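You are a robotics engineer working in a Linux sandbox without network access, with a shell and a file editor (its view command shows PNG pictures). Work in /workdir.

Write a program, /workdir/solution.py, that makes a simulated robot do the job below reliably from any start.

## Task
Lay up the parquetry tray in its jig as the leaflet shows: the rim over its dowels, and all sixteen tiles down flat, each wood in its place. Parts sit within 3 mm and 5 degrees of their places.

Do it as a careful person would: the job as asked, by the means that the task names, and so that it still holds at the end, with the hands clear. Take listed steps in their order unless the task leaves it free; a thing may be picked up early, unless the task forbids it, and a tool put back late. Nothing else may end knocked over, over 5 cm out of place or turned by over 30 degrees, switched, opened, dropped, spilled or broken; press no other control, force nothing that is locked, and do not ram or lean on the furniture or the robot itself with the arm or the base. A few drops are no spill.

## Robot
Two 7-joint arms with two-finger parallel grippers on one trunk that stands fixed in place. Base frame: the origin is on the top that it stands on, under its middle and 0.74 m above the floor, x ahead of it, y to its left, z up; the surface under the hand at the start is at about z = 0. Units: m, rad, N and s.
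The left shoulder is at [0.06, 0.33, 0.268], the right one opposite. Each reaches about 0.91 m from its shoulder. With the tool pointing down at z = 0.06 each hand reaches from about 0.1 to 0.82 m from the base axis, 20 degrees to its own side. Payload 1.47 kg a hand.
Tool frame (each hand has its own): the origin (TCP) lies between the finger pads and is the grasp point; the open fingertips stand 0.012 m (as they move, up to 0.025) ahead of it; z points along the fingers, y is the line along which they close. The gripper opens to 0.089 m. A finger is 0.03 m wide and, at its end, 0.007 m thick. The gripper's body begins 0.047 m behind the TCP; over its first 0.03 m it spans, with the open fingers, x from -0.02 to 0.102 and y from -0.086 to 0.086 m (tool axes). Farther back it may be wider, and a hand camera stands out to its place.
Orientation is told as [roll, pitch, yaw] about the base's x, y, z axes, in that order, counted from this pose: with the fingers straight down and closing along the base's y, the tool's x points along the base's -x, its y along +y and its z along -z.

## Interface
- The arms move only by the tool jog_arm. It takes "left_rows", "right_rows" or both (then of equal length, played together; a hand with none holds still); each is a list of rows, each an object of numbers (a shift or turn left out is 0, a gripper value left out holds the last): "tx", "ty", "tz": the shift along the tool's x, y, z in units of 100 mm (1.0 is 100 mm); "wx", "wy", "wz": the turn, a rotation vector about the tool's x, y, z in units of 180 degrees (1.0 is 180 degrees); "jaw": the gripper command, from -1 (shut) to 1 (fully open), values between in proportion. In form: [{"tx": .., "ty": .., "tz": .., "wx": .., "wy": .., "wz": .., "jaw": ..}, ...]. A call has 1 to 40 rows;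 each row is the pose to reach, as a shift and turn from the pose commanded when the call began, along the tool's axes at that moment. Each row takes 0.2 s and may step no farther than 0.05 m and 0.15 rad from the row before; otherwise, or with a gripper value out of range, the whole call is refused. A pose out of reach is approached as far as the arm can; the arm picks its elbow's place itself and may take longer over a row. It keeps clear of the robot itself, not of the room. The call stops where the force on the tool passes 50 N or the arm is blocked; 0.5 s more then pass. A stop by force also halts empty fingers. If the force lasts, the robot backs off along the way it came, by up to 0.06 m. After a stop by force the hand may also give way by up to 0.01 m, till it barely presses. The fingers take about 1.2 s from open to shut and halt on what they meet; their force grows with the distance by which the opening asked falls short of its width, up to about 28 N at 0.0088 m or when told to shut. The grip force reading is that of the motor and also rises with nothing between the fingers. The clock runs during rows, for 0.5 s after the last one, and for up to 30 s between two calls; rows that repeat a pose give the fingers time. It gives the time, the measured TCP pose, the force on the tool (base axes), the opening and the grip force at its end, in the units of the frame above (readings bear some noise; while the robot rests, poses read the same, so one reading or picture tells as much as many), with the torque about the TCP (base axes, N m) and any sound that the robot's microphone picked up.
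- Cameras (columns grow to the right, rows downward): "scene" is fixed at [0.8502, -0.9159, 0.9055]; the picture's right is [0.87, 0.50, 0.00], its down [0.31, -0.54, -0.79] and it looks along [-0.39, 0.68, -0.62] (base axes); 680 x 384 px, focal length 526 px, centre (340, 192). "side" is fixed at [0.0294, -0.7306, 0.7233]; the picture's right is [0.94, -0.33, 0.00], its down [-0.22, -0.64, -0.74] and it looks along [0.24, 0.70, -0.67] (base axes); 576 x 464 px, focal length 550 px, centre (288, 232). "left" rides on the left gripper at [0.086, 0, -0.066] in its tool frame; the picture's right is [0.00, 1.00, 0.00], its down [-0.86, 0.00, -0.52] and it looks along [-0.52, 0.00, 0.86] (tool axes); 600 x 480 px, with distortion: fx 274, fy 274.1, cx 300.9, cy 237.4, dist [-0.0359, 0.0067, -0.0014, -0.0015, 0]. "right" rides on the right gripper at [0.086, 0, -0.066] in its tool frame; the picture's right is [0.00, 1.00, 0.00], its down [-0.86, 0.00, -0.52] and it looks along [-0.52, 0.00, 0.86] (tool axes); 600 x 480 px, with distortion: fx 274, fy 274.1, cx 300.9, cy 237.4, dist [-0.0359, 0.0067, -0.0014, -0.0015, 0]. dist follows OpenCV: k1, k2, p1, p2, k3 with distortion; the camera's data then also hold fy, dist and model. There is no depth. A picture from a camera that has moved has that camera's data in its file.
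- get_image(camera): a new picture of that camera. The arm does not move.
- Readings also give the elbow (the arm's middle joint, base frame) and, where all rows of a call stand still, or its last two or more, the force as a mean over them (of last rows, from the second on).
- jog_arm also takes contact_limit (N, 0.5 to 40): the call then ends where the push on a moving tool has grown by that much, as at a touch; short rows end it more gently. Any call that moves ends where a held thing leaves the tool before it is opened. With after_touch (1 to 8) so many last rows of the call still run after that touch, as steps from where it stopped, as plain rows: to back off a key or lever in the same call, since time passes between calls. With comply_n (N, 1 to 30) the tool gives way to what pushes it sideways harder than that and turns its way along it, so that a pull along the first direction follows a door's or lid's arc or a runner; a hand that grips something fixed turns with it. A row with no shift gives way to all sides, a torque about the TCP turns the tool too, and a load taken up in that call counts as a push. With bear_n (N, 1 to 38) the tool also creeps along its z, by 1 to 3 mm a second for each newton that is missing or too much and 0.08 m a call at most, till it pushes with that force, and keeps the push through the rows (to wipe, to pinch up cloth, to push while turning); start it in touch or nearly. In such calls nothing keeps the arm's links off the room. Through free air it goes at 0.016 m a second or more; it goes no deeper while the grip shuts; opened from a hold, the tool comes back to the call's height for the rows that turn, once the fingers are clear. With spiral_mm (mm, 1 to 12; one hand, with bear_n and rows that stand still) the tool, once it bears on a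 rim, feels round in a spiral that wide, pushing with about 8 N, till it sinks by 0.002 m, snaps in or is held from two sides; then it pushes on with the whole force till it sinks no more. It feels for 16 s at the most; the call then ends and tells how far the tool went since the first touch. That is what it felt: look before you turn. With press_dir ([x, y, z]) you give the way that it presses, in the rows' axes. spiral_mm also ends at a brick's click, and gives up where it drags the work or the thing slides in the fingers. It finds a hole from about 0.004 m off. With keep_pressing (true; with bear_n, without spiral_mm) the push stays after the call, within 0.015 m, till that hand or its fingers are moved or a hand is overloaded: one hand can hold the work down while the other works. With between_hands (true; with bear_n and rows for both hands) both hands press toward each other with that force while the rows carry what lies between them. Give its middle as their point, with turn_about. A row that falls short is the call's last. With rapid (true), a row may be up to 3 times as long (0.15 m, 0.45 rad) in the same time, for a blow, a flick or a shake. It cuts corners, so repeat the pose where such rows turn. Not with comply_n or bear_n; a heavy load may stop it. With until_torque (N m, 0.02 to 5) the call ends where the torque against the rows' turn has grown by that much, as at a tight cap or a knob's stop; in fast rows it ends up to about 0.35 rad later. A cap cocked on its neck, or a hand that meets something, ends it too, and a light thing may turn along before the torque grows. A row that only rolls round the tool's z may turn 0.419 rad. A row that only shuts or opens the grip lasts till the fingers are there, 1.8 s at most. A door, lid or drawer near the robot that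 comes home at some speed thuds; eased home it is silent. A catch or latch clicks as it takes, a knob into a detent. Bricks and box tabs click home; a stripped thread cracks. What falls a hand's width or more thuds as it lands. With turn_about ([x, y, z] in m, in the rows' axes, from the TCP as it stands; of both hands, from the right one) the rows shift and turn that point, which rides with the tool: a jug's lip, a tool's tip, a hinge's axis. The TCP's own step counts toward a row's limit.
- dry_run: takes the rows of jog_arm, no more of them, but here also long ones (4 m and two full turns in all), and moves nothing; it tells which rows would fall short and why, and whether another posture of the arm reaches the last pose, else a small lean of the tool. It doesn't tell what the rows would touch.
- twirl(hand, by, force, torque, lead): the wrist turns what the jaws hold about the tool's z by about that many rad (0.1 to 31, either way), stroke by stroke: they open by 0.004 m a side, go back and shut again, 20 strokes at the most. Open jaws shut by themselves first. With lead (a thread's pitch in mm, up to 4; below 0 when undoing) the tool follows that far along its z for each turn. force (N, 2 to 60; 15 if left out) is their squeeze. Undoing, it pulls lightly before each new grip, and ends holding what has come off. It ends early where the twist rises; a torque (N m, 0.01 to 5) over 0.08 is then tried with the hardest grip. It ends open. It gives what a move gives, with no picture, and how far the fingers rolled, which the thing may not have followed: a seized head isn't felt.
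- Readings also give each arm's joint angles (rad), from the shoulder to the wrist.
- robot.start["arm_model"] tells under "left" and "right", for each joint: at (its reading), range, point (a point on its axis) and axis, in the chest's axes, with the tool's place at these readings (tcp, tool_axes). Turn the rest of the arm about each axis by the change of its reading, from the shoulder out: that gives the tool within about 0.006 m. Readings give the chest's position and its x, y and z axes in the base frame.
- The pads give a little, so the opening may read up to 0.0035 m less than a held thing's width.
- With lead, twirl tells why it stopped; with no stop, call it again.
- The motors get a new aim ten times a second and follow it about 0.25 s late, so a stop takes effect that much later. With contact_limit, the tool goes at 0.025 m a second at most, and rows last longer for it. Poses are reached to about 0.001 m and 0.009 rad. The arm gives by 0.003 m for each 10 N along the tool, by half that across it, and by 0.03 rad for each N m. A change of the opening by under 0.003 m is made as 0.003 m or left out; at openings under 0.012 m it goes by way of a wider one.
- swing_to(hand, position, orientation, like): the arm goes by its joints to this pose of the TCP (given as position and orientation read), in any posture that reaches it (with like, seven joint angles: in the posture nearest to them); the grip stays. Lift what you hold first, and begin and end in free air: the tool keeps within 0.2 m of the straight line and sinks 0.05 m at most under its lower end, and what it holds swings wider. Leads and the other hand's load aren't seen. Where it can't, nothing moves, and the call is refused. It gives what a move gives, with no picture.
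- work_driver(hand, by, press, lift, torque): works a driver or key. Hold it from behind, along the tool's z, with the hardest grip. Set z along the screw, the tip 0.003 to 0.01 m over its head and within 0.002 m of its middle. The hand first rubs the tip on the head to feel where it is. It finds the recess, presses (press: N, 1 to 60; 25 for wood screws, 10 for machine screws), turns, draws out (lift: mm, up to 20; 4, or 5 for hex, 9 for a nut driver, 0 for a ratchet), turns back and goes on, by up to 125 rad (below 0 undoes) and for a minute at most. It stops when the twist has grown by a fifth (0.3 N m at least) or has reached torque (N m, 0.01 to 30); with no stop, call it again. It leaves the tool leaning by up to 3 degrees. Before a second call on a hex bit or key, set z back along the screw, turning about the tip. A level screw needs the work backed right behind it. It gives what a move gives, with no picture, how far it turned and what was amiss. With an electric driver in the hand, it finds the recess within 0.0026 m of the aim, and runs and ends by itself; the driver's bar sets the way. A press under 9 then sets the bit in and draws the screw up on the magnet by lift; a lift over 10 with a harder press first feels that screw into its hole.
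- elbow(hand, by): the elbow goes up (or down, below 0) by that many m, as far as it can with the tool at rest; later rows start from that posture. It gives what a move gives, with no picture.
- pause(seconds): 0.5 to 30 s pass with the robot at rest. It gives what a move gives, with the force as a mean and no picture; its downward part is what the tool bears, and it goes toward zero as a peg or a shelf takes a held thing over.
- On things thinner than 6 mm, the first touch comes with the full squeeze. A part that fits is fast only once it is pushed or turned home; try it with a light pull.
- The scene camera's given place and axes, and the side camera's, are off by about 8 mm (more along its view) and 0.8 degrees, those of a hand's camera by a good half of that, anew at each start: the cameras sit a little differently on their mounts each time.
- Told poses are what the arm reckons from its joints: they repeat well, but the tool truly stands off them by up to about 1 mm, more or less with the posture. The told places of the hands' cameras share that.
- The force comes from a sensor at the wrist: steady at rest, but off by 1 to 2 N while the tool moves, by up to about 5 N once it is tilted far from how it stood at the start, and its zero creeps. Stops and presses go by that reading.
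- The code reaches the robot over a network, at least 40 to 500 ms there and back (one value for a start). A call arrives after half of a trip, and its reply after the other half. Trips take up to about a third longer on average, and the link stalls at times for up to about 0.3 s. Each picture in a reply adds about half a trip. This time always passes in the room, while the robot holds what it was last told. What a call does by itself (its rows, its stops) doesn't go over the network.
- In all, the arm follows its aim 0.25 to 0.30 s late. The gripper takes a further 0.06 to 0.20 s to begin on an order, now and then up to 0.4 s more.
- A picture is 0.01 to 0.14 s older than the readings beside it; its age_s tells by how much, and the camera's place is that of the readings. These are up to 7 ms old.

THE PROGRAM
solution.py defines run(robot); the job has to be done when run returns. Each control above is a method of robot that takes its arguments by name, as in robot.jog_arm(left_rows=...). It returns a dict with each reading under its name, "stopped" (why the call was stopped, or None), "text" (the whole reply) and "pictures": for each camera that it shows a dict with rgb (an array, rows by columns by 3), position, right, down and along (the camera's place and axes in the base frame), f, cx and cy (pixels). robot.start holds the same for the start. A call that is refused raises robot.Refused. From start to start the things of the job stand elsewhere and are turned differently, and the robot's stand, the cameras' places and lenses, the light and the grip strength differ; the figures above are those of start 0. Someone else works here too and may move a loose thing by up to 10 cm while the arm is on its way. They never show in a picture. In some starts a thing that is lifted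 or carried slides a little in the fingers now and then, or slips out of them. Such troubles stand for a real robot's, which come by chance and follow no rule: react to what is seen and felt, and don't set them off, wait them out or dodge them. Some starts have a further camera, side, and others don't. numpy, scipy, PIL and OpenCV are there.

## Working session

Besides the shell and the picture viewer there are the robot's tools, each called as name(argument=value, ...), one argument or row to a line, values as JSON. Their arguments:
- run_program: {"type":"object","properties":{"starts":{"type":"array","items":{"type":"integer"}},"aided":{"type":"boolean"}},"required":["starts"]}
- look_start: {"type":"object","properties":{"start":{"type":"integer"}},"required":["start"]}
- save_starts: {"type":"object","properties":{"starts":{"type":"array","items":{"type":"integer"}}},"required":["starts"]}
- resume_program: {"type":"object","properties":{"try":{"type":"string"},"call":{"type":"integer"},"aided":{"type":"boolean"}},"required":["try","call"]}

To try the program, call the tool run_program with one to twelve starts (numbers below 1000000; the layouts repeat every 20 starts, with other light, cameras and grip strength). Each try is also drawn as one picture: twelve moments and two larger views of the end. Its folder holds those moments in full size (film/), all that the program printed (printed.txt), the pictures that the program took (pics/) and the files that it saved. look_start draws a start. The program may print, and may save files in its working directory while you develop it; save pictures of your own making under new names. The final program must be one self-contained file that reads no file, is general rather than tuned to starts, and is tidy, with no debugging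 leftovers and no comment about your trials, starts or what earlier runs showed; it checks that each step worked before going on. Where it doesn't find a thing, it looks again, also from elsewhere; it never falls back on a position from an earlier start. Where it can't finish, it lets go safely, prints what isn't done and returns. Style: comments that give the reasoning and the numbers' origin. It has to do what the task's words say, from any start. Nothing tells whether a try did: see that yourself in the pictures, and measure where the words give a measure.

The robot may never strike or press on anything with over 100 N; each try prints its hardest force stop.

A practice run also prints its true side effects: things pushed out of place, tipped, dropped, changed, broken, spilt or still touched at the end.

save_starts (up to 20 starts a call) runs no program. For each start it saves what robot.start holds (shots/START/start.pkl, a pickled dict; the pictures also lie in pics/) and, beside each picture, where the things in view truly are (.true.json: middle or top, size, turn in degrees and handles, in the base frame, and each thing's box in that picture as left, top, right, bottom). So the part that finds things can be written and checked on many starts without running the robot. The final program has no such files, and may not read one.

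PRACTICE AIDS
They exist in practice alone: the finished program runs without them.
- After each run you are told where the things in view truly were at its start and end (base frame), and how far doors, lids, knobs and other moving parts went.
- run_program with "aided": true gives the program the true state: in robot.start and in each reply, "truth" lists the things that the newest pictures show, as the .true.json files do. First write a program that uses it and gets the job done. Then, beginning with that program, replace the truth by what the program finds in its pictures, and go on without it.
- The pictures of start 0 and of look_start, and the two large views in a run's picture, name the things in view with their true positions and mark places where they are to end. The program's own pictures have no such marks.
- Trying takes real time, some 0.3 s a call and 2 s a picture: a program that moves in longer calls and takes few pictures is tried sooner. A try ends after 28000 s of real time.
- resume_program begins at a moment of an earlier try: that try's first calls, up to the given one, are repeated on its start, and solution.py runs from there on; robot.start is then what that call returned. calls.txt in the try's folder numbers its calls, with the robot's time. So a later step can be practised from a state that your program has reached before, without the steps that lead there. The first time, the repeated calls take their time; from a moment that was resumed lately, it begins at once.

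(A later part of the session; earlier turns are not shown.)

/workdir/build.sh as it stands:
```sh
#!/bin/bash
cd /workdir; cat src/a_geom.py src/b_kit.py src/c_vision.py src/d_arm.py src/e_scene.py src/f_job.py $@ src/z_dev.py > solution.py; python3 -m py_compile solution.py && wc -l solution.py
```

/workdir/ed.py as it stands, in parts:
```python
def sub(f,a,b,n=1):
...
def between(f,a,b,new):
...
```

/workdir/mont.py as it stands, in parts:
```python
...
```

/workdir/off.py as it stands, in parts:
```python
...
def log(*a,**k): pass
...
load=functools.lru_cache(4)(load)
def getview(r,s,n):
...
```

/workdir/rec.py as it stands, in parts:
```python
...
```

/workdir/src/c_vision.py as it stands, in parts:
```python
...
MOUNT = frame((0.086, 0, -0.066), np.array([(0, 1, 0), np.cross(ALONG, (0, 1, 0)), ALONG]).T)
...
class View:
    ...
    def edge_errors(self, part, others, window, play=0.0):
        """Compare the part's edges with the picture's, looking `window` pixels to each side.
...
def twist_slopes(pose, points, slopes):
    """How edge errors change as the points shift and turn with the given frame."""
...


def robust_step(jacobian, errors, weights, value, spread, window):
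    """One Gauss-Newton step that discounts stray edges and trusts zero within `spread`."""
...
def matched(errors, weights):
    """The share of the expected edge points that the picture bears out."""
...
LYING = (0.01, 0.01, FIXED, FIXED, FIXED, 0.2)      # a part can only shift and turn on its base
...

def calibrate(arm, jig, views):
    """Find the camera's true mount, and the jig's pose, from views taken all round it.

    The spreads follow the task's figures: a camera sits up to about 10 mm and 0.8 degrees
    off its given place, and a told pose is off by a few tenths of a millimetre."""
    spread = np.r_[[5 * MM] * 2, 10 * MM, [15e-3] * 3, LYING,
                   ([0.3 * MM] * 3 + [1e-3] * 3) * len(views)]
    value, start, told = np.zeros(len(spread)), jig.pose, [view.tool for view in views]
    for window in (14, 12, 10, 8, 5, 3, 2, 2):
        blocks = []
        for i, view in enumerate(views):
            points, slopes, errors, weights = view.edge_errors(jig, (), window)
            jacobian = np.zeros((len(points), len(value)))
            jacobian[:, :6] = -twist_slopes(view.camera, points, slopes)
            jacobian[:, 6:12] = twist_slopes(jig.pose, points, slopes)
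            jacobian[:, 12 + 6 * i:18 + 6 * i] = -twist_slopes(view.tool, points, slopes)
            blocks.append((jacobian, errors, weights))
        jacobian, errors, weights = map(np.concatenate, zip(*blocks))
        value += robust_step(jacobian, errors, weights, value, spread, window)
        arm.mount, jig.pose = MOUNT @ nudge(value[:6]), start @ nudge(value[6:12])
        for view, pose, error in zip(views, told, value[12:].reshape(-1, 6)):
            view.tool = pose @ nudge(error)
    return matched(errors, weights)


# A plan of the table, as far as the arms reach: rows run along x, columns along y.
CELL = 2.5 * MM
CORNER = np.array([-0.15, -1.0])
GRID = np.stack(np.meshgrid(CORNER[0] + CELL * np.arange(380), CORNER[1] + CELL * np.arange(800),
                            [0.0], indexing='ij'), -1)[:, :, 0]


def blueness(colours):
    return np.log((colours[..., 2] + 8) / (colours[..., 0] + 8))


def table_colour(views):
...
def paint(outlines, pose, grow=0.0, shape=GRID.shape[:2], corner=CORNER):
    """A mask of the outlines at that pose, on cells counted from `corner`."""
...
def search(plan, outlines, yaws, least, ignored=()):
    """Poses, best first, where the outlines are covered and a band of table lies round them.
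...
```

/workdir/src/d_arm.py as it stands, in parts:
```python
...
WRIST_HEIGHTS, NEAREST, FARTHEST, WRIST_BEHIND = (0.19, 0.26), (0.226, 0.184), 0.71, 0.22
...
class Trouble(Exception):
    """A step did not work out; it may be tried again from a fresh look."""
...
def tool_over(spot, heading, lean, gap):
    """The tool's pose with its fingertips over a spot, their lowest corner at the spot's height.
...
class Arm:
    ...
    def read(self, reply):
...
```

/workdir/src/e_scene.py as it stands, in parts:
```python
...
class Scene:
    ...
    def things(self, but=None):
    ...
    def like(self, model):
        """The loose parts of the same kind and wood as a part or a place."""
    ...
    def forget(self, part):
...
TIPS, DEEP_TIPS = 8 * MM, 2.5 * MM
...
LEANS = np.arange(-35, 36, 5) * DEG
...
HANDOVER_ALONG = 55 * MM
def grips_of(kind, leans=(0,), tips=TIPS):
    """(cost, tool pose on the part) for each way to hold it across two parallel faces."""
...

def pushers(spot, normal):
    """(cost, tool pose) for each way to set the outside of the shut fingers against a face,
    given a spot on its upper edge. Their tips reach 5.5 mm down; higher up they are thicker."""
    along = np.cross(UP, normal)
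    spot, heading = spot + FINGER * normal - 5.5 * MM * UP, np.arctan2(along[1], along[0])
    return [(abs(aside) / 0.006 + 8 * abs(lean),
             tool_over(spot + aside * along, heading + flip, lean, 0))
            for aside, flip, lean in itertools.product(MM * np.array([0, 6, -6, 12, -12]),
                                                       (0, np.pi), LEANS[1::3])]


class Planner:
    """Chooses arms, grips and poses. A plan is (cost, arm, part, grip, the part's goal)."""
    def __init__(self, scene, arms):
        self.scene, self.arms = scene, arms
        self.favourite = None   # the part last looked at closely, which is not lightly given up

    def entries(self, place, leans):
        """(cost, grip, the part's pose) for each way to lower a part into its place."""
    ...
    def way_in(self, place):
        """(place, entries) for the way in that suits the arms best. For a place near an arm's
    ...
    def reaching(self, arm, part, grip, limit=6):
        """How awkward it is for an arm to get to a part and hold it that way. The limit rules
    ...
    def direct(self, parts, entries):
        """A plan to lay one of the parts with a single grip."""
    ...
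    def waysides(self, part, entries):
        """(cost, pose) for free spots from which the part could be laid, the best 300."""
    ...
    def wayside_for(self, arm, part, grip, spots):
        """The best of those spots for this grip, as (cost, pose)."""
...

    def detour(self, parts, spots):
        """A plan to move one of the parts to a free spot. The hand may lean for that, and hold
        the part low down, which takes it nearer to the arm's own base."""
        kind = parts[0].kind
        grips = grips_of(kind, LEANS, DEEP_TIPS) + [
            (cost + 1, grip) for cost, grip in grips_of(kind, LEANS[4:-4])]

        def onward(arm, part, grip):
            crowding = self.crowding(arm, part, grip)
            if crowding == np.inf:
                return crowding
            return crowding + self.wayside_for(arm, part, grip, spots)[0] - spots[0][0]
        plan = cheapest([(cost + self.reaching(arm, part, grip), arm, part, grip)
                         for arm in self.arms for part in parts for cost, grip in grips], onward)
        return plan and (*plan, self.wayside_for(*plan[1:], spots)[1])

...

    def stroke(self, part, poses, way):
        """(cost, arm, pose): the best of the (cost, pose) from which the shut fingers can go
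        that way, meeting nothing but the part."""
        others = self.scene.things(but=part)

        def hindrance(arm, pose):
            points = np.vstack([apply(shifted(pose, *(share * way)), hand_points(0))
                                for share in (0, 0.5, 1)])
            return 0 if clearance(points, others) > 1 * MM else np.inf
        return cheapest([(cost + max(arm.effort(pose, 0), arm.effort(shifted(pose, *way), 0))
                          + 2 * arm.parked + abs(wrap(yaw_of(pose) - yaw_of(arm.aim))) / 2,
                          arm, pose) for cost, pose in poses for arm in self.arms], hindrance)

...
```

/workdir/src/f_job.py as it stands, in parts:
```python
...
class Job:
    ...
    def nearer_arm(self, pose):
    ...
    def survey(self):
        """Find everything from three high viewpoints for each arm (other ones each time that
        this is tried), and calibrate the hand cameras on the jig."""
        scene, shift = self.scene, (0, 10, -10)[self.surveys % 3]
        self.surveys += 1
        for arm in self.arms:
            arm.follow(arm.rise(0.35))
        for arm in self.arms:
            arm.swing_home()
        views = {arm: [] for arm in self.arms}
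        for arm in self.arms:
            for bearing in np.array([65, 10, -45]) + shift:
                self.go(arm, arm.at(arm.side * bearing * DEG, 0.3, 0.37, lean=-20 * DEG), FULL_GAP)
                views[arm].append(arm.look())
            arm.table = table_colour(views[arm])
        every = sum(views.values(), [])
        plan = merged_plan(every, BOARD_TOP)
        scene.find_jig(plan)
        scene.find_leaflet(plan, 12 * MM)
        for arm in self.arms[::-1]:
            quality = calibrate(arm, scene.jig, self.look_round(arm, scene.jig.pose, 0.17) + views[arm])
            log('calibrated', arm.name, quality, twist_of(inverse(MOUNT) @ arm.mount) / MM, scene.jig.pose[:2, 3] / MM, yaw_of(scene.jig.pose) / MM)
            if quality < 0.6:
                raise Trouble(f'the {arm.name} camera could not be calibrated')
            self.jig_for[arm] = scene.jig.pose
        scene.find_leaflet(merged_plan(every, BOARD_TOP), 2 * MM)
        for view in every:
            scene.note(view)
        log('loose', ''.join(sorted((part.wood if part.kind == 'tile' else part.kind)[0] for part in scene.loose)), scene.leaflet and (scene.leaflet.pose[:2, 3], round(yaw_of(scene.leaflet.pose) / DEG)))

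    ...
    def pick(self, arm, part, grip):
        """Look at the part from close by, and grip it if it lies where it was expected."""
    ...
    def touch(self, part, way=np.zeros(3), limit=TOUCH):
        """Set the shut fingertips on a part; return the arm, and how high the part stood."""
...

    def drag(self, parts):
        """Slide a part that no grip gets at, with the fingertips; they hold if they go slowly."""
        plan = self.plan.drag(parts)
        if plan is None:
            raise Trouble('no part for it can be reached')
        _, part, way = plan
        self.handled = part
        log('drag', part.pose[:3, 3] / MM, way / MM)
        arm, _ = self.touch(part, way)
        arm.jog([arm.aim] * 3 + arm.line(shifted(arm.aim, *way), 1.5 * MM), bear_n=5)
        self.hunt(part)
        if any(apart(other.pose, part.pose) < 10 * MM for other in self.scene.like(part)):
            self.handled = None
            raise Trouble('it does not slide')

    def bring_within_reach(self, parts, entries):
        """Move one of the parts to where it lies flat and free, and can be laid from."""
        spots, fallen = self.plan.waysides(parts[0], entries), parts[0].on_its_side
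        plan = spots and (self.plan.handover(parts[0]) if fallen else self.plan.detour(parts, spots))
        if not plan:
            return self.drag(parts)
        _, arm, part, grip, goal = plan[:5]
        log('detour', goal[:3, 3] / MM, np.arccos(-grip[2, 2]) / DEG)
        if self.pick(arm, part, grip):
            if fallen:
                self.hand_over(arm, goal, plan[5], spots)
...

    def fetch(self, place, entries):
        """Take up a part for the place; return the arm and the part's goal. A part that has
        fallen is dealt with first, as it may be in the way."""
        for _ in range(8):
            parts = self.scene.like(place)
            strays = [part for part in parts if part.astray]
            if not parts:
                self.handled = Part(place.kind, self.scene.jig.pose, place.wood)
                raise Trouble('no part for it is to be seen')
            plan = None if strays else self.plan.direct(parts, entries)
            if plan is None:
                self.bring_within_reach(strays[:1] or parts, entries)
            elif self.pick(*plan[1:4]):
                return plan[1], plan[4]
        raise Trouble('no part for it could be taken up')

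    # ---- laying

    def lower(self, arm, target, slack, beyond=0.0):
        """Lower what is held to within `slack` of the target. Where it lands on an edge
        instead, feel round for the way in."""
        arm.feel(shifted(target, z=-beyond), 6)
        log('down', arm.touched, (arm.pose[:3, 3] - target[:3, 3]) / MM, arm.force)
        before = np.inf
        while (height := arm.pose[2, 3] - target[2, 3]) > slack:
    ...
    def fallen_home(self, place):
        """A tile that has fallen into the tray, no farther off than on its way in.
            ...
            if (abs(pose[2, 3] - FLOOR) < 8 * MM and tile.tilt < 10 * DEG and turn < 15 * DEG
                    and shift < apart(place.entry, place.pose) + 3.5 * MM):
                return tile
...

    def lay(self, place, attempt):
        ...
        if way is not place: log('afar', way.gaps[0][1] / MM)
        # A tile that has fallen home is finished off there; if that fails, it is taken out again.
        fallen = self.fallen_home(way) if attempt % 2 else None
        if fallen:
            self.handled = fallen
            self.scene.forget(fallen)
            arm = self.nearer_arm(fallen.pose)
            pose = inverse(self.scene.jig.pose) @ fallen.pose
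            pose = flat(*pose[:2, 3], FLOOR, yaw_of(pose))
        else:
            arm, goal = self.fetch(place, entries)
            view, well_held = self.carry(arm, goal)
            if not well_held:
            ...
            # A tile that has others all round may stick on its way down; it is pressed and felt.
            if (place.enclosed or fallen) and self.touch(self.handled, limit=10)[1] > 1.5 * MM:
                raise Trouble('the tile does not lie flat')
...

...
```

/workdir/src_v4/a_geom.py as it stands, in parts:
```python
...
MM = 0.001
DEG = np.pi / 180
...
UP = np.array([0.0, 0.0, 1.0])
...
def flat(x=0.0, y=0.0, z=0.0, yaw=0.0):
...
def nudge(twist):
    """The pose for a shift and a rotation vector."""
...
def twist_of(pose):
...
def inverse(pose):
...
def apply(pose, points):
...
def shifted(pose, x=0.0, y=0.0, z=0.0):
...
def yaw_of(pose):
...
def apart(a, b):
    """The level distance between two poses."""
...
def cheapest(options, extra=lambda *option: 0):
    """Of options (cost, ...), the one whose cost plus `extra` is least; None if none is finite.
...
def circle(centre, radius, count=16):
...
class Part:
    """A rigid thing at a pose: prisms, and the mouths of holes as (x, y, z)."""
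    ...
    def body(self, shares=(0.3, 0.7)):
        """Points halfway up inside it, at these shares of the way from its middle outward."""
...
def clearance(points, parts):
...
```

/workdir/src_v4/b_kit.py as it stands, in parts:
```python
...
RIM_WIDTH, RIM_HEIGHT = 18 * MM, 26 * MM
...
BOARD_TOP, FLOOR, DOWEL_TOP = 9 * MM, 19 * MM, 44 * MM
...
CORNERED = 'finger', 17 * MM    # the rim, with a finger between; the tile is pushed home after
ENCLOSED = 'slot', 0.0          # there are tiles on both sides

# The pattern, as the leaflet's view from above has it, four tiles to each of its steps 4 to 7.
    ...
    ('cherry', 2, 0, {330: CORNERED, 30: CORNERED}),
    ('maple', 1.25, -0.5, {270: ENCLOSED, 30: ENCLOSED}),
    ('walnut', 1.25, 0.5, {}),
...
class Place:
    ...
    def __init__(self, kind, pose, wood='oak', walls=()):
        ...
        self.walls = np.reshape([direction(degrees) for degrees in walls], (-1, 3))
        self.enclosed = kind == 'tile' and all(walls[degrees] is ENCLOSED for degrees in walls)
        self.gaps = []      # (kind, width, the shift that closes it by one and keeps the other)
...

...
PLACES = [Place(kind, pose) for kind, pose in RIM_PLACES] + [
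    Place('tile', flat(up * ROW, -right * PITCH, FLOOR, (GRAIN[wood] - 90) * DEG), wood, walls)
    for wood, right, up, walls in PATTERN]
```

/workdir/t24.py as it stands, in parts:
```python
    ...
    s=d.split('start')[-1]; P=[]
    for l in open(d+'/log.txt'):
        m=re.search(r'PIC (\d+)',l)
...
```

View /workdir/pics/a.png

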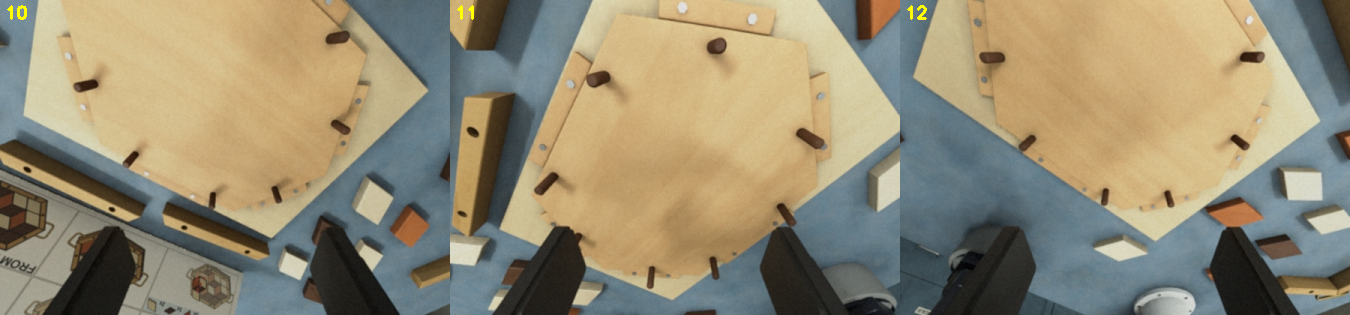

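```bash
cd /workdir && python3 - <<'E'
from ed import *
between('c_vision.py','''def calibrate(arm''','''# A plan of the table''','''def calibrate(arm, jig, views):
    """Find the camera's true mount, and the jig's pose, from views taken all round it.

    The spreads follow the task's figures: a camera sits up to about 10 mm and 0.8 degrees
    off its given place, and a told pose is off by a few tenths of a millimetre. The error
    is largest along the view, so the search starts from three places along it."""
    spread = np.r_[[5 * MM] * 2, 10 * MM, [15e-3] * 3, LYING,
                   ([0.3 * MM] * 3 + [1e-3] * 3) * len(views)]
    start, told, results = jig.pose, [view.tool for view in views], []

    def assume(value):
        arm.mount, jig.pose = MOUNT @ nudge(value[:6]), start @ nudge(value[6:12])
        for view, pose, error in zip(views, told, value[12:].reshape(-1, 6)):
            view.tool = pose @ nudge(error)
    for along in (0, 10 * MM, -10 * MM):
        value = np.r_[0, 0, along, np.zeros(len(spread) - 3)]
        for window in (14, 12, 10, 8, 6, 5, 3, 2, 2):
            assume(value)
            blocks = []
            for i, view in enumerate(views):
                points, slopes, errors, weights = view.edge_errors(jig, (), window)
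                jacobian = np.zeros((len(points), len(value)))
                jacobian[:, :6] = -twist_slopes(view.camera, points, slopes)
                jacobian[:, 6:12] = twist_slopes(jig.pose, points, slopes)
                jacobian[:, 12 + 6 * i:18 + 6 * i] = -twist_slopes(view.tool, points, slopes)
                blocks.append((jacobian, errors, weights))
            jacobian, errors, weights = map(np.concatenate, zip(*blocks))
            value += robust_step(jacobian, errors, weights, value, spread, window)
        results.append((matched(errors, weights), value))
    log('  starts', [round(quality, 2) for quality, _ in results])
    quality, value = max(results, key=lambda result: result[0])
    assume(value)
    return quality


''')
E
./build.sh; cat > t27.py <<'E'
from off import *
import off,re,multiprocessing as mp
def one(d):
    r,s=d[5:].split('_start'); out=[]
    Q=[]; off.log=lambda *a,**k: Q.append(a[1])
    try: V=[getview(r,s,n) for n in range(1,13)]
    except Exception: return ''
    old=[float(x) for x in re.findall(r'calibrated \w+ ([\d.]+)',open(d+'/log.txt').read())]
    jig=Part('jig',V[6][0].jig.pose); t=time.time()
    for name in ('right','left'):
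        views=[v for _,v in V if v.arm.name==name]; a=views[0].arm; a.mount=MOUNT
        for v in views: v.arm=a
        q=calibrate(a,jig,views); out.append((Q[-1],(twist_of(inverse(MOUNT)@a.mount)/MM).round(0)))
    return f'{r} {s} {old} {out} {time.time()-t:.1f}s' if min(min(o[0]) for o in out)<0.93 or min(old)<0.93 else ''
with mp.Pool(2) as p:
    for x in p.imap(one,sorted(glob.glob('runs/018*')+glob.glob('runs/02*')+glob.glob('runs/01[67]*'))):
        if x: print(x.replace('np.float64',''))
E
OMP_NUM_THREADS=1 python3 t27.py; cat > t28.py <<'E'
from off import *
from rec import load
R=[]
for d in sorted(glob.glob('runs/018*')+glob.glob('runs/02*')):
    r,s=d[5:].split('_start')
    for n,kw,rep in load(r,s):
        if n!='jog_arm' or not isinstance(rep,dict): continue
        a='left' if 'left_rows' in kw else 'right'; J=rep[a+'_joint angles']
        if J[3]<3.0: continue
        M=Rotation.from_euler('xyz',rep[a+'_orientation']).as_matrix()@np.diag([-1.,1,-1]); w=np.array(rep[a+'_position'])-WRIST_BEHIND*M[:,2]
        rad=np.hypot(w[0]-0.06,w[1]-(0.33 if a=='left' else -0.33))
        R.append((J[3],rad-np.interp(w[2],WRIST_HEIGHTS,NEAREST),w[2],abs(J[2]),np.arccos(-M[2,2])/DEG))
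R=np.array(R); print(len(R))
for lo,hi in ((3.0,3.05),(3.05,3.1),(3.1,3.13),(3.13,3.15),(3.15,4)):
    m=(R[:,0]>=lo)&(R[:,0]<hi); print(lo,m.sum(),np.percentile(R[m,1]/MM,[0,10,50,90,100]))
print(np.unique((R[R[:,0]>=3.14]*(1,1000,1000,1,1)).round(2),axis=0)[-14:])
E
python3 t28.py
```

```text
2030 solution.py
016 3 [0.95, 0.96] [([(0.95), (0.96), (0.95)], array([ -1.,  -2., -12.,   4.,   2.,  -6.])), ([(0.96), (0.96), (0.89)], array([  1.,  -0.,   1.,  12., -10.,  -0.]))] 1.7s
016 7 [0.97, 0.98] [([(0.97), (0.97), (0.97)], array([-5.,  0.,  6.,  0., -2., -4.])), ([(0.98), (0.98), (0.58)], array([-0.,  2.,  5.,  0., -2.,  3.]))] 1.7s
017 11 [0.96, 0.98] [([(0.96), (0.96), (0.73)], array([ 2.,  0.,  7., -3., -5., -5.])), ([(0.98), (0.98), (0.98)], array([-4.,  0.,  4.,  4.,  4., -2.]))] 1.8s
017 18 [0.97, 0.99] [([(0.97), (0.97), (0.97)], array([ 0., -1.,  3., -4., -2., -5.])), ([(0.99), (0.65), (0.99)], array([ -3.,   2., -11.,  -4.,   1.,  -1.]))] 1.7s
017 6 [0.95, 0.98] [([(0.95), (0.95), (0.48)], array([ 2., -0.,  1., -4., 11.,  8.])), ([(0.98), (0.98), (0.98)], array([-2., -2.,  5., -6., -1., -2.]))] 1.8s
018 40 [0.97, 0.95] [([(0.97), (0.5), (0.97)], array([ 6.,  1., -9., -3.,  5.,  4.])), ([(0.95), (0.95), (0.95)], array([ 3., -1.,  1., -3.,  2., -0.]))] 1.8s
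018 41 [0.96, 0.97] [([(0.96), (0.96), (0.64)], array([ 3.,  2.,  3., -0., -3.,  7.])), ([(0.97), (0.8), (0.97)], array([-2., -4., -4.,  5., -4., -2.]))] 1.8s
018 44 [0.97, 0.97] [([(0.97), (0.97), (0.97)], array([-1.,  6., -5., -0.,  6., -4.])), ([(0.98), (0.56), (0.97)], array([ -1.,  -5., -12.,  -3.,   4.,  -1.]))] 1.8s
018 49 [0.97, 0.97] [([(0.97), (0.97), (0.96)], array([ 2., -3., -4.,  4.,  2.,  5.])), ([(0.97), (0.92), (0.97)], array([  3.,  -1., -12.,  -6.,   1.,   1.]))] 1.9s
018 59 [0.98, 0.98] [([(0.98), (0.98), (0.98)], array([ -3.,   4.,   2.,   1.,   2., -12.])), ([(0.98), (0.98), (0.47)], array([ 1., -2.,  9.,  3., -2., -3.]))] 1.8s
020 109 [0.98, 0.91] [([(0.98), (0.97), (0.98)], array([ -5.,  -0.,   5.,   1., -11.,  -5.])), ([(0.91), (0.91), (0.91)], array([ 4.,  1.,  3., -1.,  2., -2.]))] 1.8s
020 115 [0.7, 0.97] [([(0.74), (0.97), (0.69)], array([ 4., -0.,  7., -2., -4.,  3.])), ([(0.97), (0.93), (0.97)], array([-7., -2., -3.,  7., -4., -5.]))] 1.8s
020 34 [0.89, 0.96] [([(0.9), (0.5), (0.95)], array([-0., -1., -9.,  3., -4., -0.])), ([(0.96), (0.96), (0.96)], array([-0.,  0., -2.,  3.,  5., -5.]))] 1.7s
020 61 [0.98, 0.99] [([(0.98), (0.98), (0.55)], array([4., 0., 9., 3., 0., 3.])), ([(0.99), (0.99), (0.99)], array([-2.,  6., -7.,  1., -7., -6.]))] 1.7s
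021 200 [0.97, 0.96] [([(0.97), (0.97), (0.68)], array([ -1.,  -2.,   3., -10., -12.,  -1.])), ([(0.96), (0.96), (0.96)], array([-1., -1., -2., 12., -1., -2.]))] 1.6s
021 201 [0.98, 0.96] [([(0.98), (0.93), (0.98)], array([-3., -2., -3., -5., -3., -3.])), ([(0.96), (0.88), (0.96)], array([  4.,  -5., -10.,  -0.,   1.,  -4.]))] 1.7s
021 202 [0.97, 0.55, 0.97, 0.97] [([(0.98), (0.97), (0.9)], array([ 1., -2.,  2., 10.,  4.,  6.])), ([(0.56), (0.97), (0.58)], array([ 1.,  0., 12., -1.,  3., -4.]))] 1.7s
021 203 [0.96, 0.97] [([(0.96), (0.96), (0.96)], array([-1.,  1., -1., -3.,  5., -1.])), ([(0.97), (0.54), (0.97)], array([-7., -2., -6., -2.,  7.,  4.]))] 1.7s
021 204 [0.97, 0.98] [([(0.97), (0.69), (0.91)], array([ 4., -2.,  6.,  3.,  4., -2.])), ([(0.98), (0.98), (0.98)], array([  1.,   4.,  -4., -11.,  -3.,   9.]))] 1.7s
021 206 [0.97, 0.95] [([(0.97), (0.97), (0.97)], array([-1., -1.,  5.,  0., -4.,  6.])), ([(0.95), (0.6), (0.95)], array([ 0., -8., -6.,  1.,  4., -8.]))] 1.7s
021 208 [0.95, 0.98] [([(0.95), (0.95), (0.95)], array([-2.,  1.,  1., 10., -0., -4.])), ([(0.98), (0.49), (0.98)], array([ 1., -5., -7.,  2.,  8., -8.]))] 1.6s
021 210 [0.98, 0.98] [([(0.98), (0.98), (0.71)], array([-6.,  3.,  6.,  4.,  9.,  3.])), ([(0.98), (0.98), (0.98)], array([-2., -1.,  3., -5.,  5.,  3.]))] 1.7s
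675
3.0 255 [20.34 41.25 55.93 63.96 70.5 ]
3.05 215 [ 0.74 26.24 43.88 51.7  54.52]
3.1 75 [-0.25 13.07 27.92 36.95 39.34]
3.13 61 [-1.49  1.12 19.72 26.87 28.81]
3.15 69 [-0.51  3.88 11.84 19.36 22.54]
[[  3.16  12.69 269.8    0.72   0.33]
 [  3.16  13.05 278.8    0.6    0.29]
 [  3.16  13.64 269.7    0.69   0.16]
 [  3.16  13.88 269.8    0.67   0.16]
 [  3.16  14.12 269.2    0.64   0.11]
 [  3.16  14.25 269.7    0.66   0.29]
 [  3.16  14.48 271.6    0.58   0.37]
 [  3.16  15.97 272.     0.56   0.31]
 [  3.16  17.61 279.8    0.31   0.16]
 [  3.16  18.14 272.58   0.47   0.67]
 [  3.16  18.35 255.     0.44   0.16]
 [  3.16  18.84 251.5    0.29   0.16]
 [  3.16  18.97 251.5    0.29   0.16]
 [  3.16  19.34 268.7    0.41   0.29]]/workdir/t28.py:12: RuntimeWarning: invalid value encountered in arccos
  R.append((J[3],rad-np.interp(w[2],WRIST_HEIGHTS,NEAREST),w[2],abs(J[2]),np.arccos(-M[2,2])/DEG))
```

```bash
cd /workdir && python3 - <<'E'
from ed import *
sub('c_vision.py',"starts from three places","starts from five places")
sub('c_vision.py',"for along in (0, 10 * MM, -10 * MM):","for along in np.arange(-2, 3) * 7 * MM:")
sub('f_job.py',"if quality < 0.6:\n                raise Trouble(f'the {arm.name} camera","if quality < 0.9 - 0.05 * self.surveys:\n                raise Trouble(f'the {arm.name} camera")
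f='e_scene.py'
sub(f,'''def pushers(spot''','''def moving_grips(part):
    """The grips on a part that is only to be moved. The hand may lean for that, and hold it low
    down, which takes it nearer to the arm's own base, or high up, to clear the jig's board."""
    if part.on_its_side:
        side = np.sign(part.pose[2, 1])
        lying = nudge([0, -side * RIM_WIDTH / 2, RIM_HEIGHT / 2, -side * np.pi / 2, 0, 0])
        return [(6 * abs(lean), lying @ tool_over((along, 0, DEEP_TIPS), flip, lean, RIM_HEIGHT))
                for along, flip, lean in itertools.product((HANDOVER_ALONG, -HANDOVER_ALONG),
                                                           (0, np.pi), LEANS[3:-3:2])]
    ways = [(LEANS, DEEP_TIPS), (LEANS[4:-4], TIPS)]
    if part.kind != 'tile':
        ways.append(((0,), BOARD_TOP + 3.5 * MM))
    return [(cost + rank, grip) for rank, way in enumerate(ways)
            for cost, grip in grips_of(part.kind, *way)]


def pushers(spot''')
sub(f,'''        self.favourite = None   # the part last looked at closely, which is not lightly given up
''','''        self.favourite = None   # the part last looked at closely, which is not lightly given up
        self.dragged_from = []  # the poses to which a part is not to be slid back
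''')
between(f,'''    def detour(self''','''    def stroke(self''','''    def pickups(self, parts):
        """(cost, arm, part, grip) for each way to take up one of the parts and move it."""
        grips = moving_grips(parts[0])
        return [(cost + self.reaching(arm, part, grip), arm, part, grip)
                for arm in self.arms for part in parts for cost, grip in grips]

    def detour(self, parts, spots):
        """A plan to move one of the parts to a free spot."""
        def onward(arm, part, grip):
            crowding = self.crowding(arm, part, grip)
            if crowding == np.inf:
                return crowding
            return crowding + self.wayside_for(arm, part, grip, spots)[0] - spots[0][0]
        plan = cheapest(self.pickups(parts), onward)
        return plan and (*plan, self.wayside_for(*plan[1:], spots)[1])

    def handover(self, rail):
        """A plan to hold a rail that lies on its side up to the other hand, and that hand's grip.
        The rail is rolled by 45 degrees, so that each hand comes from its own side."""
        rolled, options = nudge([0, 0, 0, np.sign(rail.pose[2, 1]) * np.pi / 4, 0, 0]), []
        for (cost, giver, _, give), flip, heading in itertools.product(
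                self.pickups([rail]), (0, np.pi), np.arange(0, 360, 20) * DEG):
            taker, meeting = self.arms[giver is self.arms[0]], flat(0.32, 0, 0.14, heading) @ rolled
            take = tool_over((-np.sign(give[0, 3]) * HANDOVER_ALONG, 0, TIPS), flip, 0, RIM_WIDTH)
            outward = -giver.side * (meeting @ give)[1, 2]
            if outward > 0.4:
                effort = giver.effort(meeting @ give) + taker.effort(meeting @ take)
                options.append((cost + effort - 5 * outward, giver, rail, give, meeting, take))
        return cheapest(options, lambda giver, rail, give, *_: self.crowding(giver, rail, give))

''')
between(f,'''    def drag(self, parts):''',None,'''    def drag(self, parts):
        """(cost, part, way): where to slide a part that no grip gets at, by 50 mm: to where one
        does, or else away from the arms' bases and from other things, and toward the jig."""
        options = []
        for part, (x, y) in itertools.product(parts, circle((0, 0), 0.05)):
            way, others = np.array([x, y, 0]), self.scene.things(but=part)
            low = apply(part.pose, np.vstack([part.skin, part.body((0.5, 0.9))])) + 3 * MM * UP
            high = np.c_[low[:, :2], np.full(len(low), low[:, 2].max() - 5 * MM)]
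            cramped = sum(max(8 * MM - clearance(high + share * way, others), 0) / (6 * MM)
                          + (clearance(low + share * way, others) < -2 * MM)
                          for share in (0.3, 0.6, 1))
            end = shifted(part.pose, *way)
            base = min(np.linalg.norm(end[:2, 3] - arm.shoulder) for arm in self.arms)
            returns = sum(apart(end, before) < 0.02 for before in self.dragged_from)
            options.append((cramped + max(0.2 - base, 0) / 0.01 + 4 * returns
                            + 10 * apart(end, self.scene.jig.pose), part, way))

        def prospect(part, way):
            stroke, start = self.touch(part, way), part.pose
            part.pose = shifted(start, *way)
            pickup = stroke and cheapest(self.pickups([part]), self.crowding)
            part.pose = start
            return stroke[0] + (min(pickup[0] / 2, 4) if pickup else 6) if stroke else np.inf
        return cheapest(options, prospect)
''')
f='b_kit.py'
sub(f,'''ENCLOSED = 'slot', 0.0          # there are tiles on both sides
''','''NARROW = 'open', 0.0            # not at all, as there is no room to spare
ENCLOSED = 'slot', 0.0          # nor for a finger, as there are tiles on both sides
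''')
sub(f,"{270: ENCLOSED, 30: ENCLOSED}","{270: NARROW, 30: ENCLOSED}")
sub(f,"all(walls[degrees] is ENCLOSED for degrees in walls)","not any(walls[degrees][1] for degrees in walls)")
f='f_job.py'
sub(f,"place.pose) + 3.5 * MM):","place.pose) + 8 * MM):")
sub(f,'''        self.handled = part
        log('drag\'''','''        self.handled = part
        self.plan.dragged_from.append(part.pose)
        log('drag\'''')
between(f,'''    def fetch(self''','''    # ---- laying''','''    def fetch(self, place, entries):
        """Take up a part for the place; return the arm and the part's goal. A part that has
        fallen is dealt with first, as it may be in the way. If it slides home, return None."""
        for _ in range(8):
            parts = self.scene.like(place)
            strays = [part for part in parts if part.astray]
            if not parts:
                self.handled = Part(place.kind, self.scene.jig.pose, place.wood)
                raise Trouble('no part for it is to be seen')
            plan = None if strays else self.plan.direct(parts, entries)
            if plan is None:
                self.bring_within_reach(strays[:1] or parts, entries)
                if self.fallen_home(place):
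                    return None
            elif self.pick(*plan[1:4]):
                return plan[1], plan[4]
        raise Trouble('no part for it could be taken up')

''')
between(f,'''        # A tile that has fallen home is''','''            view, well_held =''','''        # A tile that has fallen home is finished off there; if that fails, it is taken out again.
        fetched = None if attempt % 2 and self.fallen_home(way) else self.fetch(way, entries)
        if not fetched:
            self.handled = self.fallen_home(way)
            self.scene.forget(self.handled)
            arm = self.nearer_arm(self.handled.pose)
            pose = inverse(self.scene.jig.pose) @ self.handled.pose
            pose = flat(*pose[:2, 3], FLOOR, yaw_of(pose))
        else:
            arm, goal = fetched
''')
sub(f,"if (place.enclosed or fallen) and","if (place.enclosed or not fetched) and")
E
./build.sh; cat > t29.py <<'E'
from off import *
import re
class R: start=pickle.load(open('shots/0/start.pkl','rb'))
for r in sys.argv[1:]:
  for d in sorted(glob.glob(f'runs/{r}_start*')):
    s=d.split('start')[-1]; P=0; cnt=0; place=None; k=-1; last=None
    L=open(d+'/log.txt').read().split('\n')
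    for i,l in enumerate(L):
        m=re.search(r'PIC (\d+)',l)
        if m: P=int(m[1])
        m=re.search(r' drag \[(.*?)\] \[(.*?)\]',l)
        if m and cnt<3:
            cnt+=1; at=np.array(m[1].split(),float)*MM
            sc,v=getview(r,s,P+1); h=sc.sn['handled']
            arms=[Arm(R,'left'),Arm(R,'right')]; pl=Planner(sc,arms)
            part=min(sc.loose,key=lambda p:np.linalg.norm(p.pose[:3,3]-at),default=None)
            if part is None or np.linalg.norm(part.pose[:3,3]-at)>1*MM: part=Part(h[0],h[1],h[2]); sc.loose.append(part)
            t=time.time(); g=cheapest(pl.pickups([part]),pl.crowding); p=pl.drag([part])
            print(r,s,part.kind,at/MM,round(part.tilt/DEG),'grip',g and round(g[0],1),'old',np.array(m[2].split(),float).round(),'new',p and (round(p[0],1),(p[2]/MM).round()),'%.1fs'%(time.time()-t))
E
python3 t29.py 021 020 018 2>&1 | sed 's/np.float64//g; s/array//; s/  */ /g'
```

```text
2053 solution.py
021 200 tile [147.89 252.69 -0. ] 0 grip None old [ -0. -50. 0.] new ((13.9), ([ -0., -50., 0.])) 1.3s
021 202 rail [454.31 44.3 -0. ] 0 grip 4.7 old [-19. -46. 0.] new ((2.8), ([ 19., -46., 0.])) 1.7s
021 202 rail [442.49 8.08 0. ] 0 grip 5.3 old [ 0. 50. 0.] new ((2.9), ([ 35., -35., 0.])) 2.1s
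021 202 rail [443.57 57.49 0. ] 0 grip 5.0 old [ -0. -50. 0.] new ((2.9), ([ 35., -35., 0.])) 1.8s
021 203 tile [ 162.69 -326.33 -0. ] 0 grip None old [50. 0. 0.] new ((16.6), ([50., 0., 0.])) 0.8s
021 207 tile [293.04 -72.72 32.28] 43 grip None old [19. 46. 0.] new ((5.5), ([35., 35., 0.])) 7.9s
021 207 tile [289.56 -59.67 19.84] 1 grip None old [50. 0. 0.] new ((14.9), ([35., 35., 0.])) 11.3s
021 207 tile [291.67 -61.32 19.1 ] 2 grip None old [50. 0. 0.] new ((15.3), ([46., 19., 0.])) 11.5s
021 211 tile [ 377.87 -147.32 35.47] 52 grip None old [-35. 35. 0.] new ((2.9), ([-35., 35., 0.])) 1.4s
021 218 tile [ 168.17 -317.71 0. ] 0 grip None old [50. 0. 0.] new ((13.7), ([ 46., -19., 0.])) 0.8s
020 109 tile [256.66 16.26 19.25] 4 grip None old [ 46. -19. 0.] new ((1.5), ([ 46., -19., 0.])) 1.2s
020 115 tile [364.76 -46.74 16.05] 1 grip None old [-35. 35. 0.] new ((1.8), ([-35., 35., 0.])) 1.2s
020 117 tile [355.96 -75.57 17.51] 2 grip None old [-50. 0. 0.] new ((2.6), ([-50., 0., 0.])) 1.1s
020 34 tile [359.8 398.86 32.74] 90 grip None old [-50. 0. 0.] new ((8.5), ([-50., 0., 0.])) 2.3s
020 34 tile [337.14 398.88 31.55] 90 grip None old [ 35. -35. 0.] new ((4.2), ([ 35., -35., 0.])) 2.0s
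020 61 tile [357.49 -72.86 17.71] 1 grip None old [-50. 0. 0.] new ((5.9), ([-50., 0., 0.])) 1.0s
020 61 tile [356.24 -71.75 18.09] 1 grip None old [-50. 0. 0.] new ((9.2), ([-46., -19., 0.])) 3.0s
020 64 rail [387.06 5.4 19.61] 3 grip None old [-50. 0. 0.] new ((2.0), ([-50., 0., 0.])) 1.0s
020 64 rail [387.18 4.2 19.08] 3 grip None old [-50. 0. 0.] new ((2.1), ([-50., 0., 0.])) 1.0s
020 64 rail [387.18 4.74 19.46] 3 grip None old [-50. 0. 0.] new ((2.1), ([-50., 0., 0.])) 1.0s
020 66 rail [418.55 6.04 23.9 ] 56 grip None old [ 0. 50. 0.] new ((3.2), ([ 19., -46., 0.])) 0.9s
020 66 rail [416.62 43.74 25.73] 90 grip None old [ -0. -50. 0.] new ((4.1), ([-35., 35., 0.])) 1.7s
020 66 rail [458.07 -38.49 8.99] 89 grip None old [19. 46. 0.] new ((3.0), ([19., 46., 0.])) 0.5s
018 40 tile [148.88 251.28 -0. ] 0 grip None old [ -0. -50. 0.] new ((13.2), ([ -0., -50., 0.])) 1.2s
018 59 tile [ 171.36 -344.3 -0. ] 0 grip None old [50. 0. 0.] new ((13.2), ([50., 0., 0.])) 0.6s
```

```bash
cd /workdir && cat > t30.py <<'E'
from off import *
import multiprocessing as mp, collections
class R: start=pickle.load(open('shots/0/start.pkl','rb'))
RUNS=[d[5:].split('_start') for d in sorted(glob.glob('runs/021_start*')+glob.glob('runs/018_start*')) if not d.endswith(('202','40'))]
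def one(seed):
    rng=np.random.default_rng(seed); r,s=RUNS[rng.integers(len(RUNS))]
    sc,v=getview(r,s,13); arms=[Arm(R,'left'),Arm(R,'right')]; pl=Planner(sc,arms); sc.laid=[]
    k=int(rng.choice([0,1,1,2,3]+list(range(4,20,3)))); place=PLACES[k]
    for p in PLACES[:k]:
        c=sorted(sc.like(p),key=lambda q:apart(q.pose,sc.jig.pose)+rng.random()*.2)
        if c: sc.bare|=paint(c[0].outlines,c[0].pose,8*MM); sc.forget(c[0])
        sc.laid.append(p)
    if not sc.like(place): return 'none',None
    part=sc.like(place)[rng.integers(len(sc.like(place)))]; start=part.pose
    def free(pose):
        pts=apply(pose,np.vstack([part.skin,part.body((0,.3,.6,.9))])); 
        return clearance(pts,sc.things(but=part))>0 and np.linalg.norm(pts[:,None,:2]-[[0.06,.33],[0.06,-.33],[0,0]],axis=2).min()>0.066 and pts[:,0].min()>0
    for _ in range(200):
        a=rng.uniform(0,7); d=rng.uniform(.04,.1); pose=shifted(start,d*np.cos(a),d*np.sin(a))@flat(yaw=rng.normal()*0.15)
        if free(pose): break
    else: return 'nofree',None
    sc.bare|=paint(part.outlines,start,8*MM); part.pose=pose; way,entries=pl.way_in(place); T=''
    for _ in range(8):
        if pl.direct([part],entries): return T+'ok',None
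        spots=pl.waysides(part,entries); p=spots and pl.detour([part],spots)
        if p: part.pose=p[4]; T+='m'; continue
        p=pl.drag([part])
        if not p: break
        pl.dragged_from.append(part.pose); T+='d'; st=part.pose
        for u in np.linspace(0,1,11)[1:]:
            if not free(shifted(st,*(u*p[2]))): break
            part.pose=shifted(st,*(u*p[2]))
    return T+'FAIL',(seed,r,s,k,part.kind,(pose[:2,3]/MM).round(),round(yaw_of(pose)/DEG),(part.pose[:2,3]/MM).round(),(sc.jig.pose[:2,3]/MM).round(),(sc.leaflet.pose[:2,3]/MM).round())
if __name__=='__main__':
  C=collections.Counter()
  with mp.Pool(2) as p:
    for t,x in p.imap_unordered(one,range(int(sys.argv[1]),int(sys.argv[2]))):
        C[t]+=1
        if x: print(t,*x,flush=True)
  print(C)
E
OMP_NUM_THREADS=1 timeout 570 python3 t30.py 0 1200
```

```text
FAIL 216 021 218 19 tile [125. 258.] 35 [125. 258.] [ 311. -100.] [536. -30.]
FAIL 510 018 52 7 tile [146. 294.] 56 [146. 294.] [310. 100.] [543. 105.]
FAIL 649 021 204 10 tile [108. 253.] 73 [108. 253.] [310.   0.] [556.  13.]
FAIL 831 018 45 7 tile [156. 307.] 62 [156. 307.] [ 310. -100.] [541. -55.]
Counter({'ok': 1055, 'mok': 121, 'dmok': 11, 'dok': 9, 'FAIL': 4})
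```

```bash
cd /workdir && ls && wc -l src/*.py && cat build.sh && cat src/z_dev.py
```

```text
__pycache__
body.py
build.sh
col.py
col2.py
colours.pkl
dims.py
e1.py
e2.py
e3.py
e4.py
e5.py
e6.py
e7.py
ed.py
explib.py
kin.py
lg.sh
log.txt
maps.py
mkres.py
mont.py
off.py
pics
r2.py
rec.py
runs
shots
sm.py
snap.pkl
solution.py
sp.py
src
src_v1
src_v2
src_v3
src_v4
start0
t1.py
t10.py
t11.py
t12.py
t13.py
t14.py
t15.py
t16.py
t17.py
t18.py
t19.py
t2.py
t20.py
t21.py
t22.py
t23.py
t24.py
t25.py
t26.py
t27.py
t28.py
t29.py
t3.py
t30.py
t4.py
t5.py
t6.py
t7.py
t8.py
t9.py
tab.py
tl.sh
tv.py
vis0.py
vis1.py
   236 src/a_geom.py
   142 src/b_kit.py
   457 src/c_vision.py
   270 src/d_arm.py
   358 src/e_scene.py
   530 src/f_job.py
    36 src/x_drag.py
    21 src/x_drop.py
    38 src/x_exp.py
    20 src/x_prof.py
    14 src/x_state.py
    60 src/z_dev.py
  2182 total
#!/bin/bash
cd /workdir; cat src/a_geom.py src/b_kit.py src/c_vision.py src/d_arm.py src/e_scene.py src/f_job.py $@ src/z_dev.py > solution.py; python3 -m py_compile solution.py && wc -l solution.py


# ---- dev shim
import pickle, time, traceback, os
VERBOSE = True
np.set_printoptions(precision=2, suppress=True, linewidth=200)
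_F = open(os.environ.get('LOGFILE', 'log.txt'), 'w')
_S = {'t': 0, 'n': 0, 'pic': 0}
def log(*a, start=None):
    if start is not None: log.start = start; return
    print('%4d %6.1f' % (_S['n'], _S['t']), *[('%.2f' % x) if isinstance(x, (float, np.floating)) else x for x in a], file=_F, flush=True)
class _Rec:
    def __init__(s, r):
        s.r = r; s.start = r.start; s.Refused = r.Refused; s.f = open('rec.pkl', 'wb') if not os.environ.get('LOGFILE') else open(os.devnull, 'wb'); s.dump('start', {}, r.start)
    def dump(s, name, kw, rep):
        if isinstance(rep, dict):
            rep = dict(rep); rep['pictures'] = {c: {k: v for k, v in p.items() if k != 'rgb'} for c, p in (rep.get('pictures') or {}).items()}
        pickle.dump((name, kw, rep), s.f); s.f.flush()
    def __getattr__(s, name):
        def call(**kw):
            _S['n'] += 1
            try: rep = getattr(s.r, name)(**kw)
            except s.Refused as e:
                s.dump(name, kw, str(e)); log('REFUSED', name, e); raise
            s.dump(name, kw, rep); _S['truth'] = rep.get('truth') or _S.get('truth'); _S['t'] = rep.get('time_s', _S['t'])
            if name == 'dry_run' and 'short' in rep['text']: log('  dry', rep['text'][:130])
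            if name == 'jog_arm' and rep['stopped'] and 'as much as was asked' not in rep['stopped']: log('STOPPED', rep['stopped'])
            return rep
        return call
_look = Arm.look; _init = Job.__init__; _SN = open('snap.pkl', 'wb')
def _job_init(s, r): _S['job'] = s; _init(s, r)
def _look2(a):
    v = _look(a); j = _S['job'].scene; _S['pic'] += 1; log('PIC', _S['pic'])
    pickle.dump(dict(n=_S['n'], arm=a.name, pose=a.pose, gap=a.gap, mount=a.mount, table=a.table, jig=j.jig and j.jig.pose, leaflet=j.leaflet and j.leaflet.pose,
                     laid={PLACES.index(k): k.pose for k in j.laid}, held=a.held and (a.held.part.kind, a.held.grip), handled=_S['job'].handled and (_S['job'].handled.kind, _S['job'].handled.pose, _S['job'].handled.wood), loose=[(p.kind, p.pose, p.wood) for p in j.loose], bare=np.packbits(j.bare)), _SN); _SN.flush()
    return v
Arm.look = _look2; Job.__init__ = _job_init
def _true(job, tag):
    T = _S.get('truth')
    if not T: return
    T = T['things'] if isinstance(T, dict) else T
    c = np.round(job.scene.jig.pose[:2, 3], 2); out = []
    for k, p in enumerate(PLACES):
        at = c + p.pose[:2, 3]
        if p.kind == 'end': at = c + (0, np.sign(p.pose[1, 3]) * 0.12)
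        near = [t for t in T if np.linalg.norm(np.array(t['centre'][:2]) - at) < 0.012]
        for t in near[:1]: d = (np.array(t['centre'][:2]) - at) / MM; out.append('%d:%.1f,%.1f(%.1f)' % (k, *d, np.hypot(*d)))
    log('TRUE', tag, *out)
_snug, _review = Job.snug_rim, Job.review
def _snug2(s):
    log('SNUG'); return _snug(s)
def _review2(s):
    r = _review(s); _true(s, 'after'); return r
Job.snug_rim, Job.review = _snug2, _review2
_run = run
def run(robot):
    try: _run(_Rec(robot))
    except Exception:
        log(traceback.format_exc()); print(traceback.format_exc()[-80:])
```

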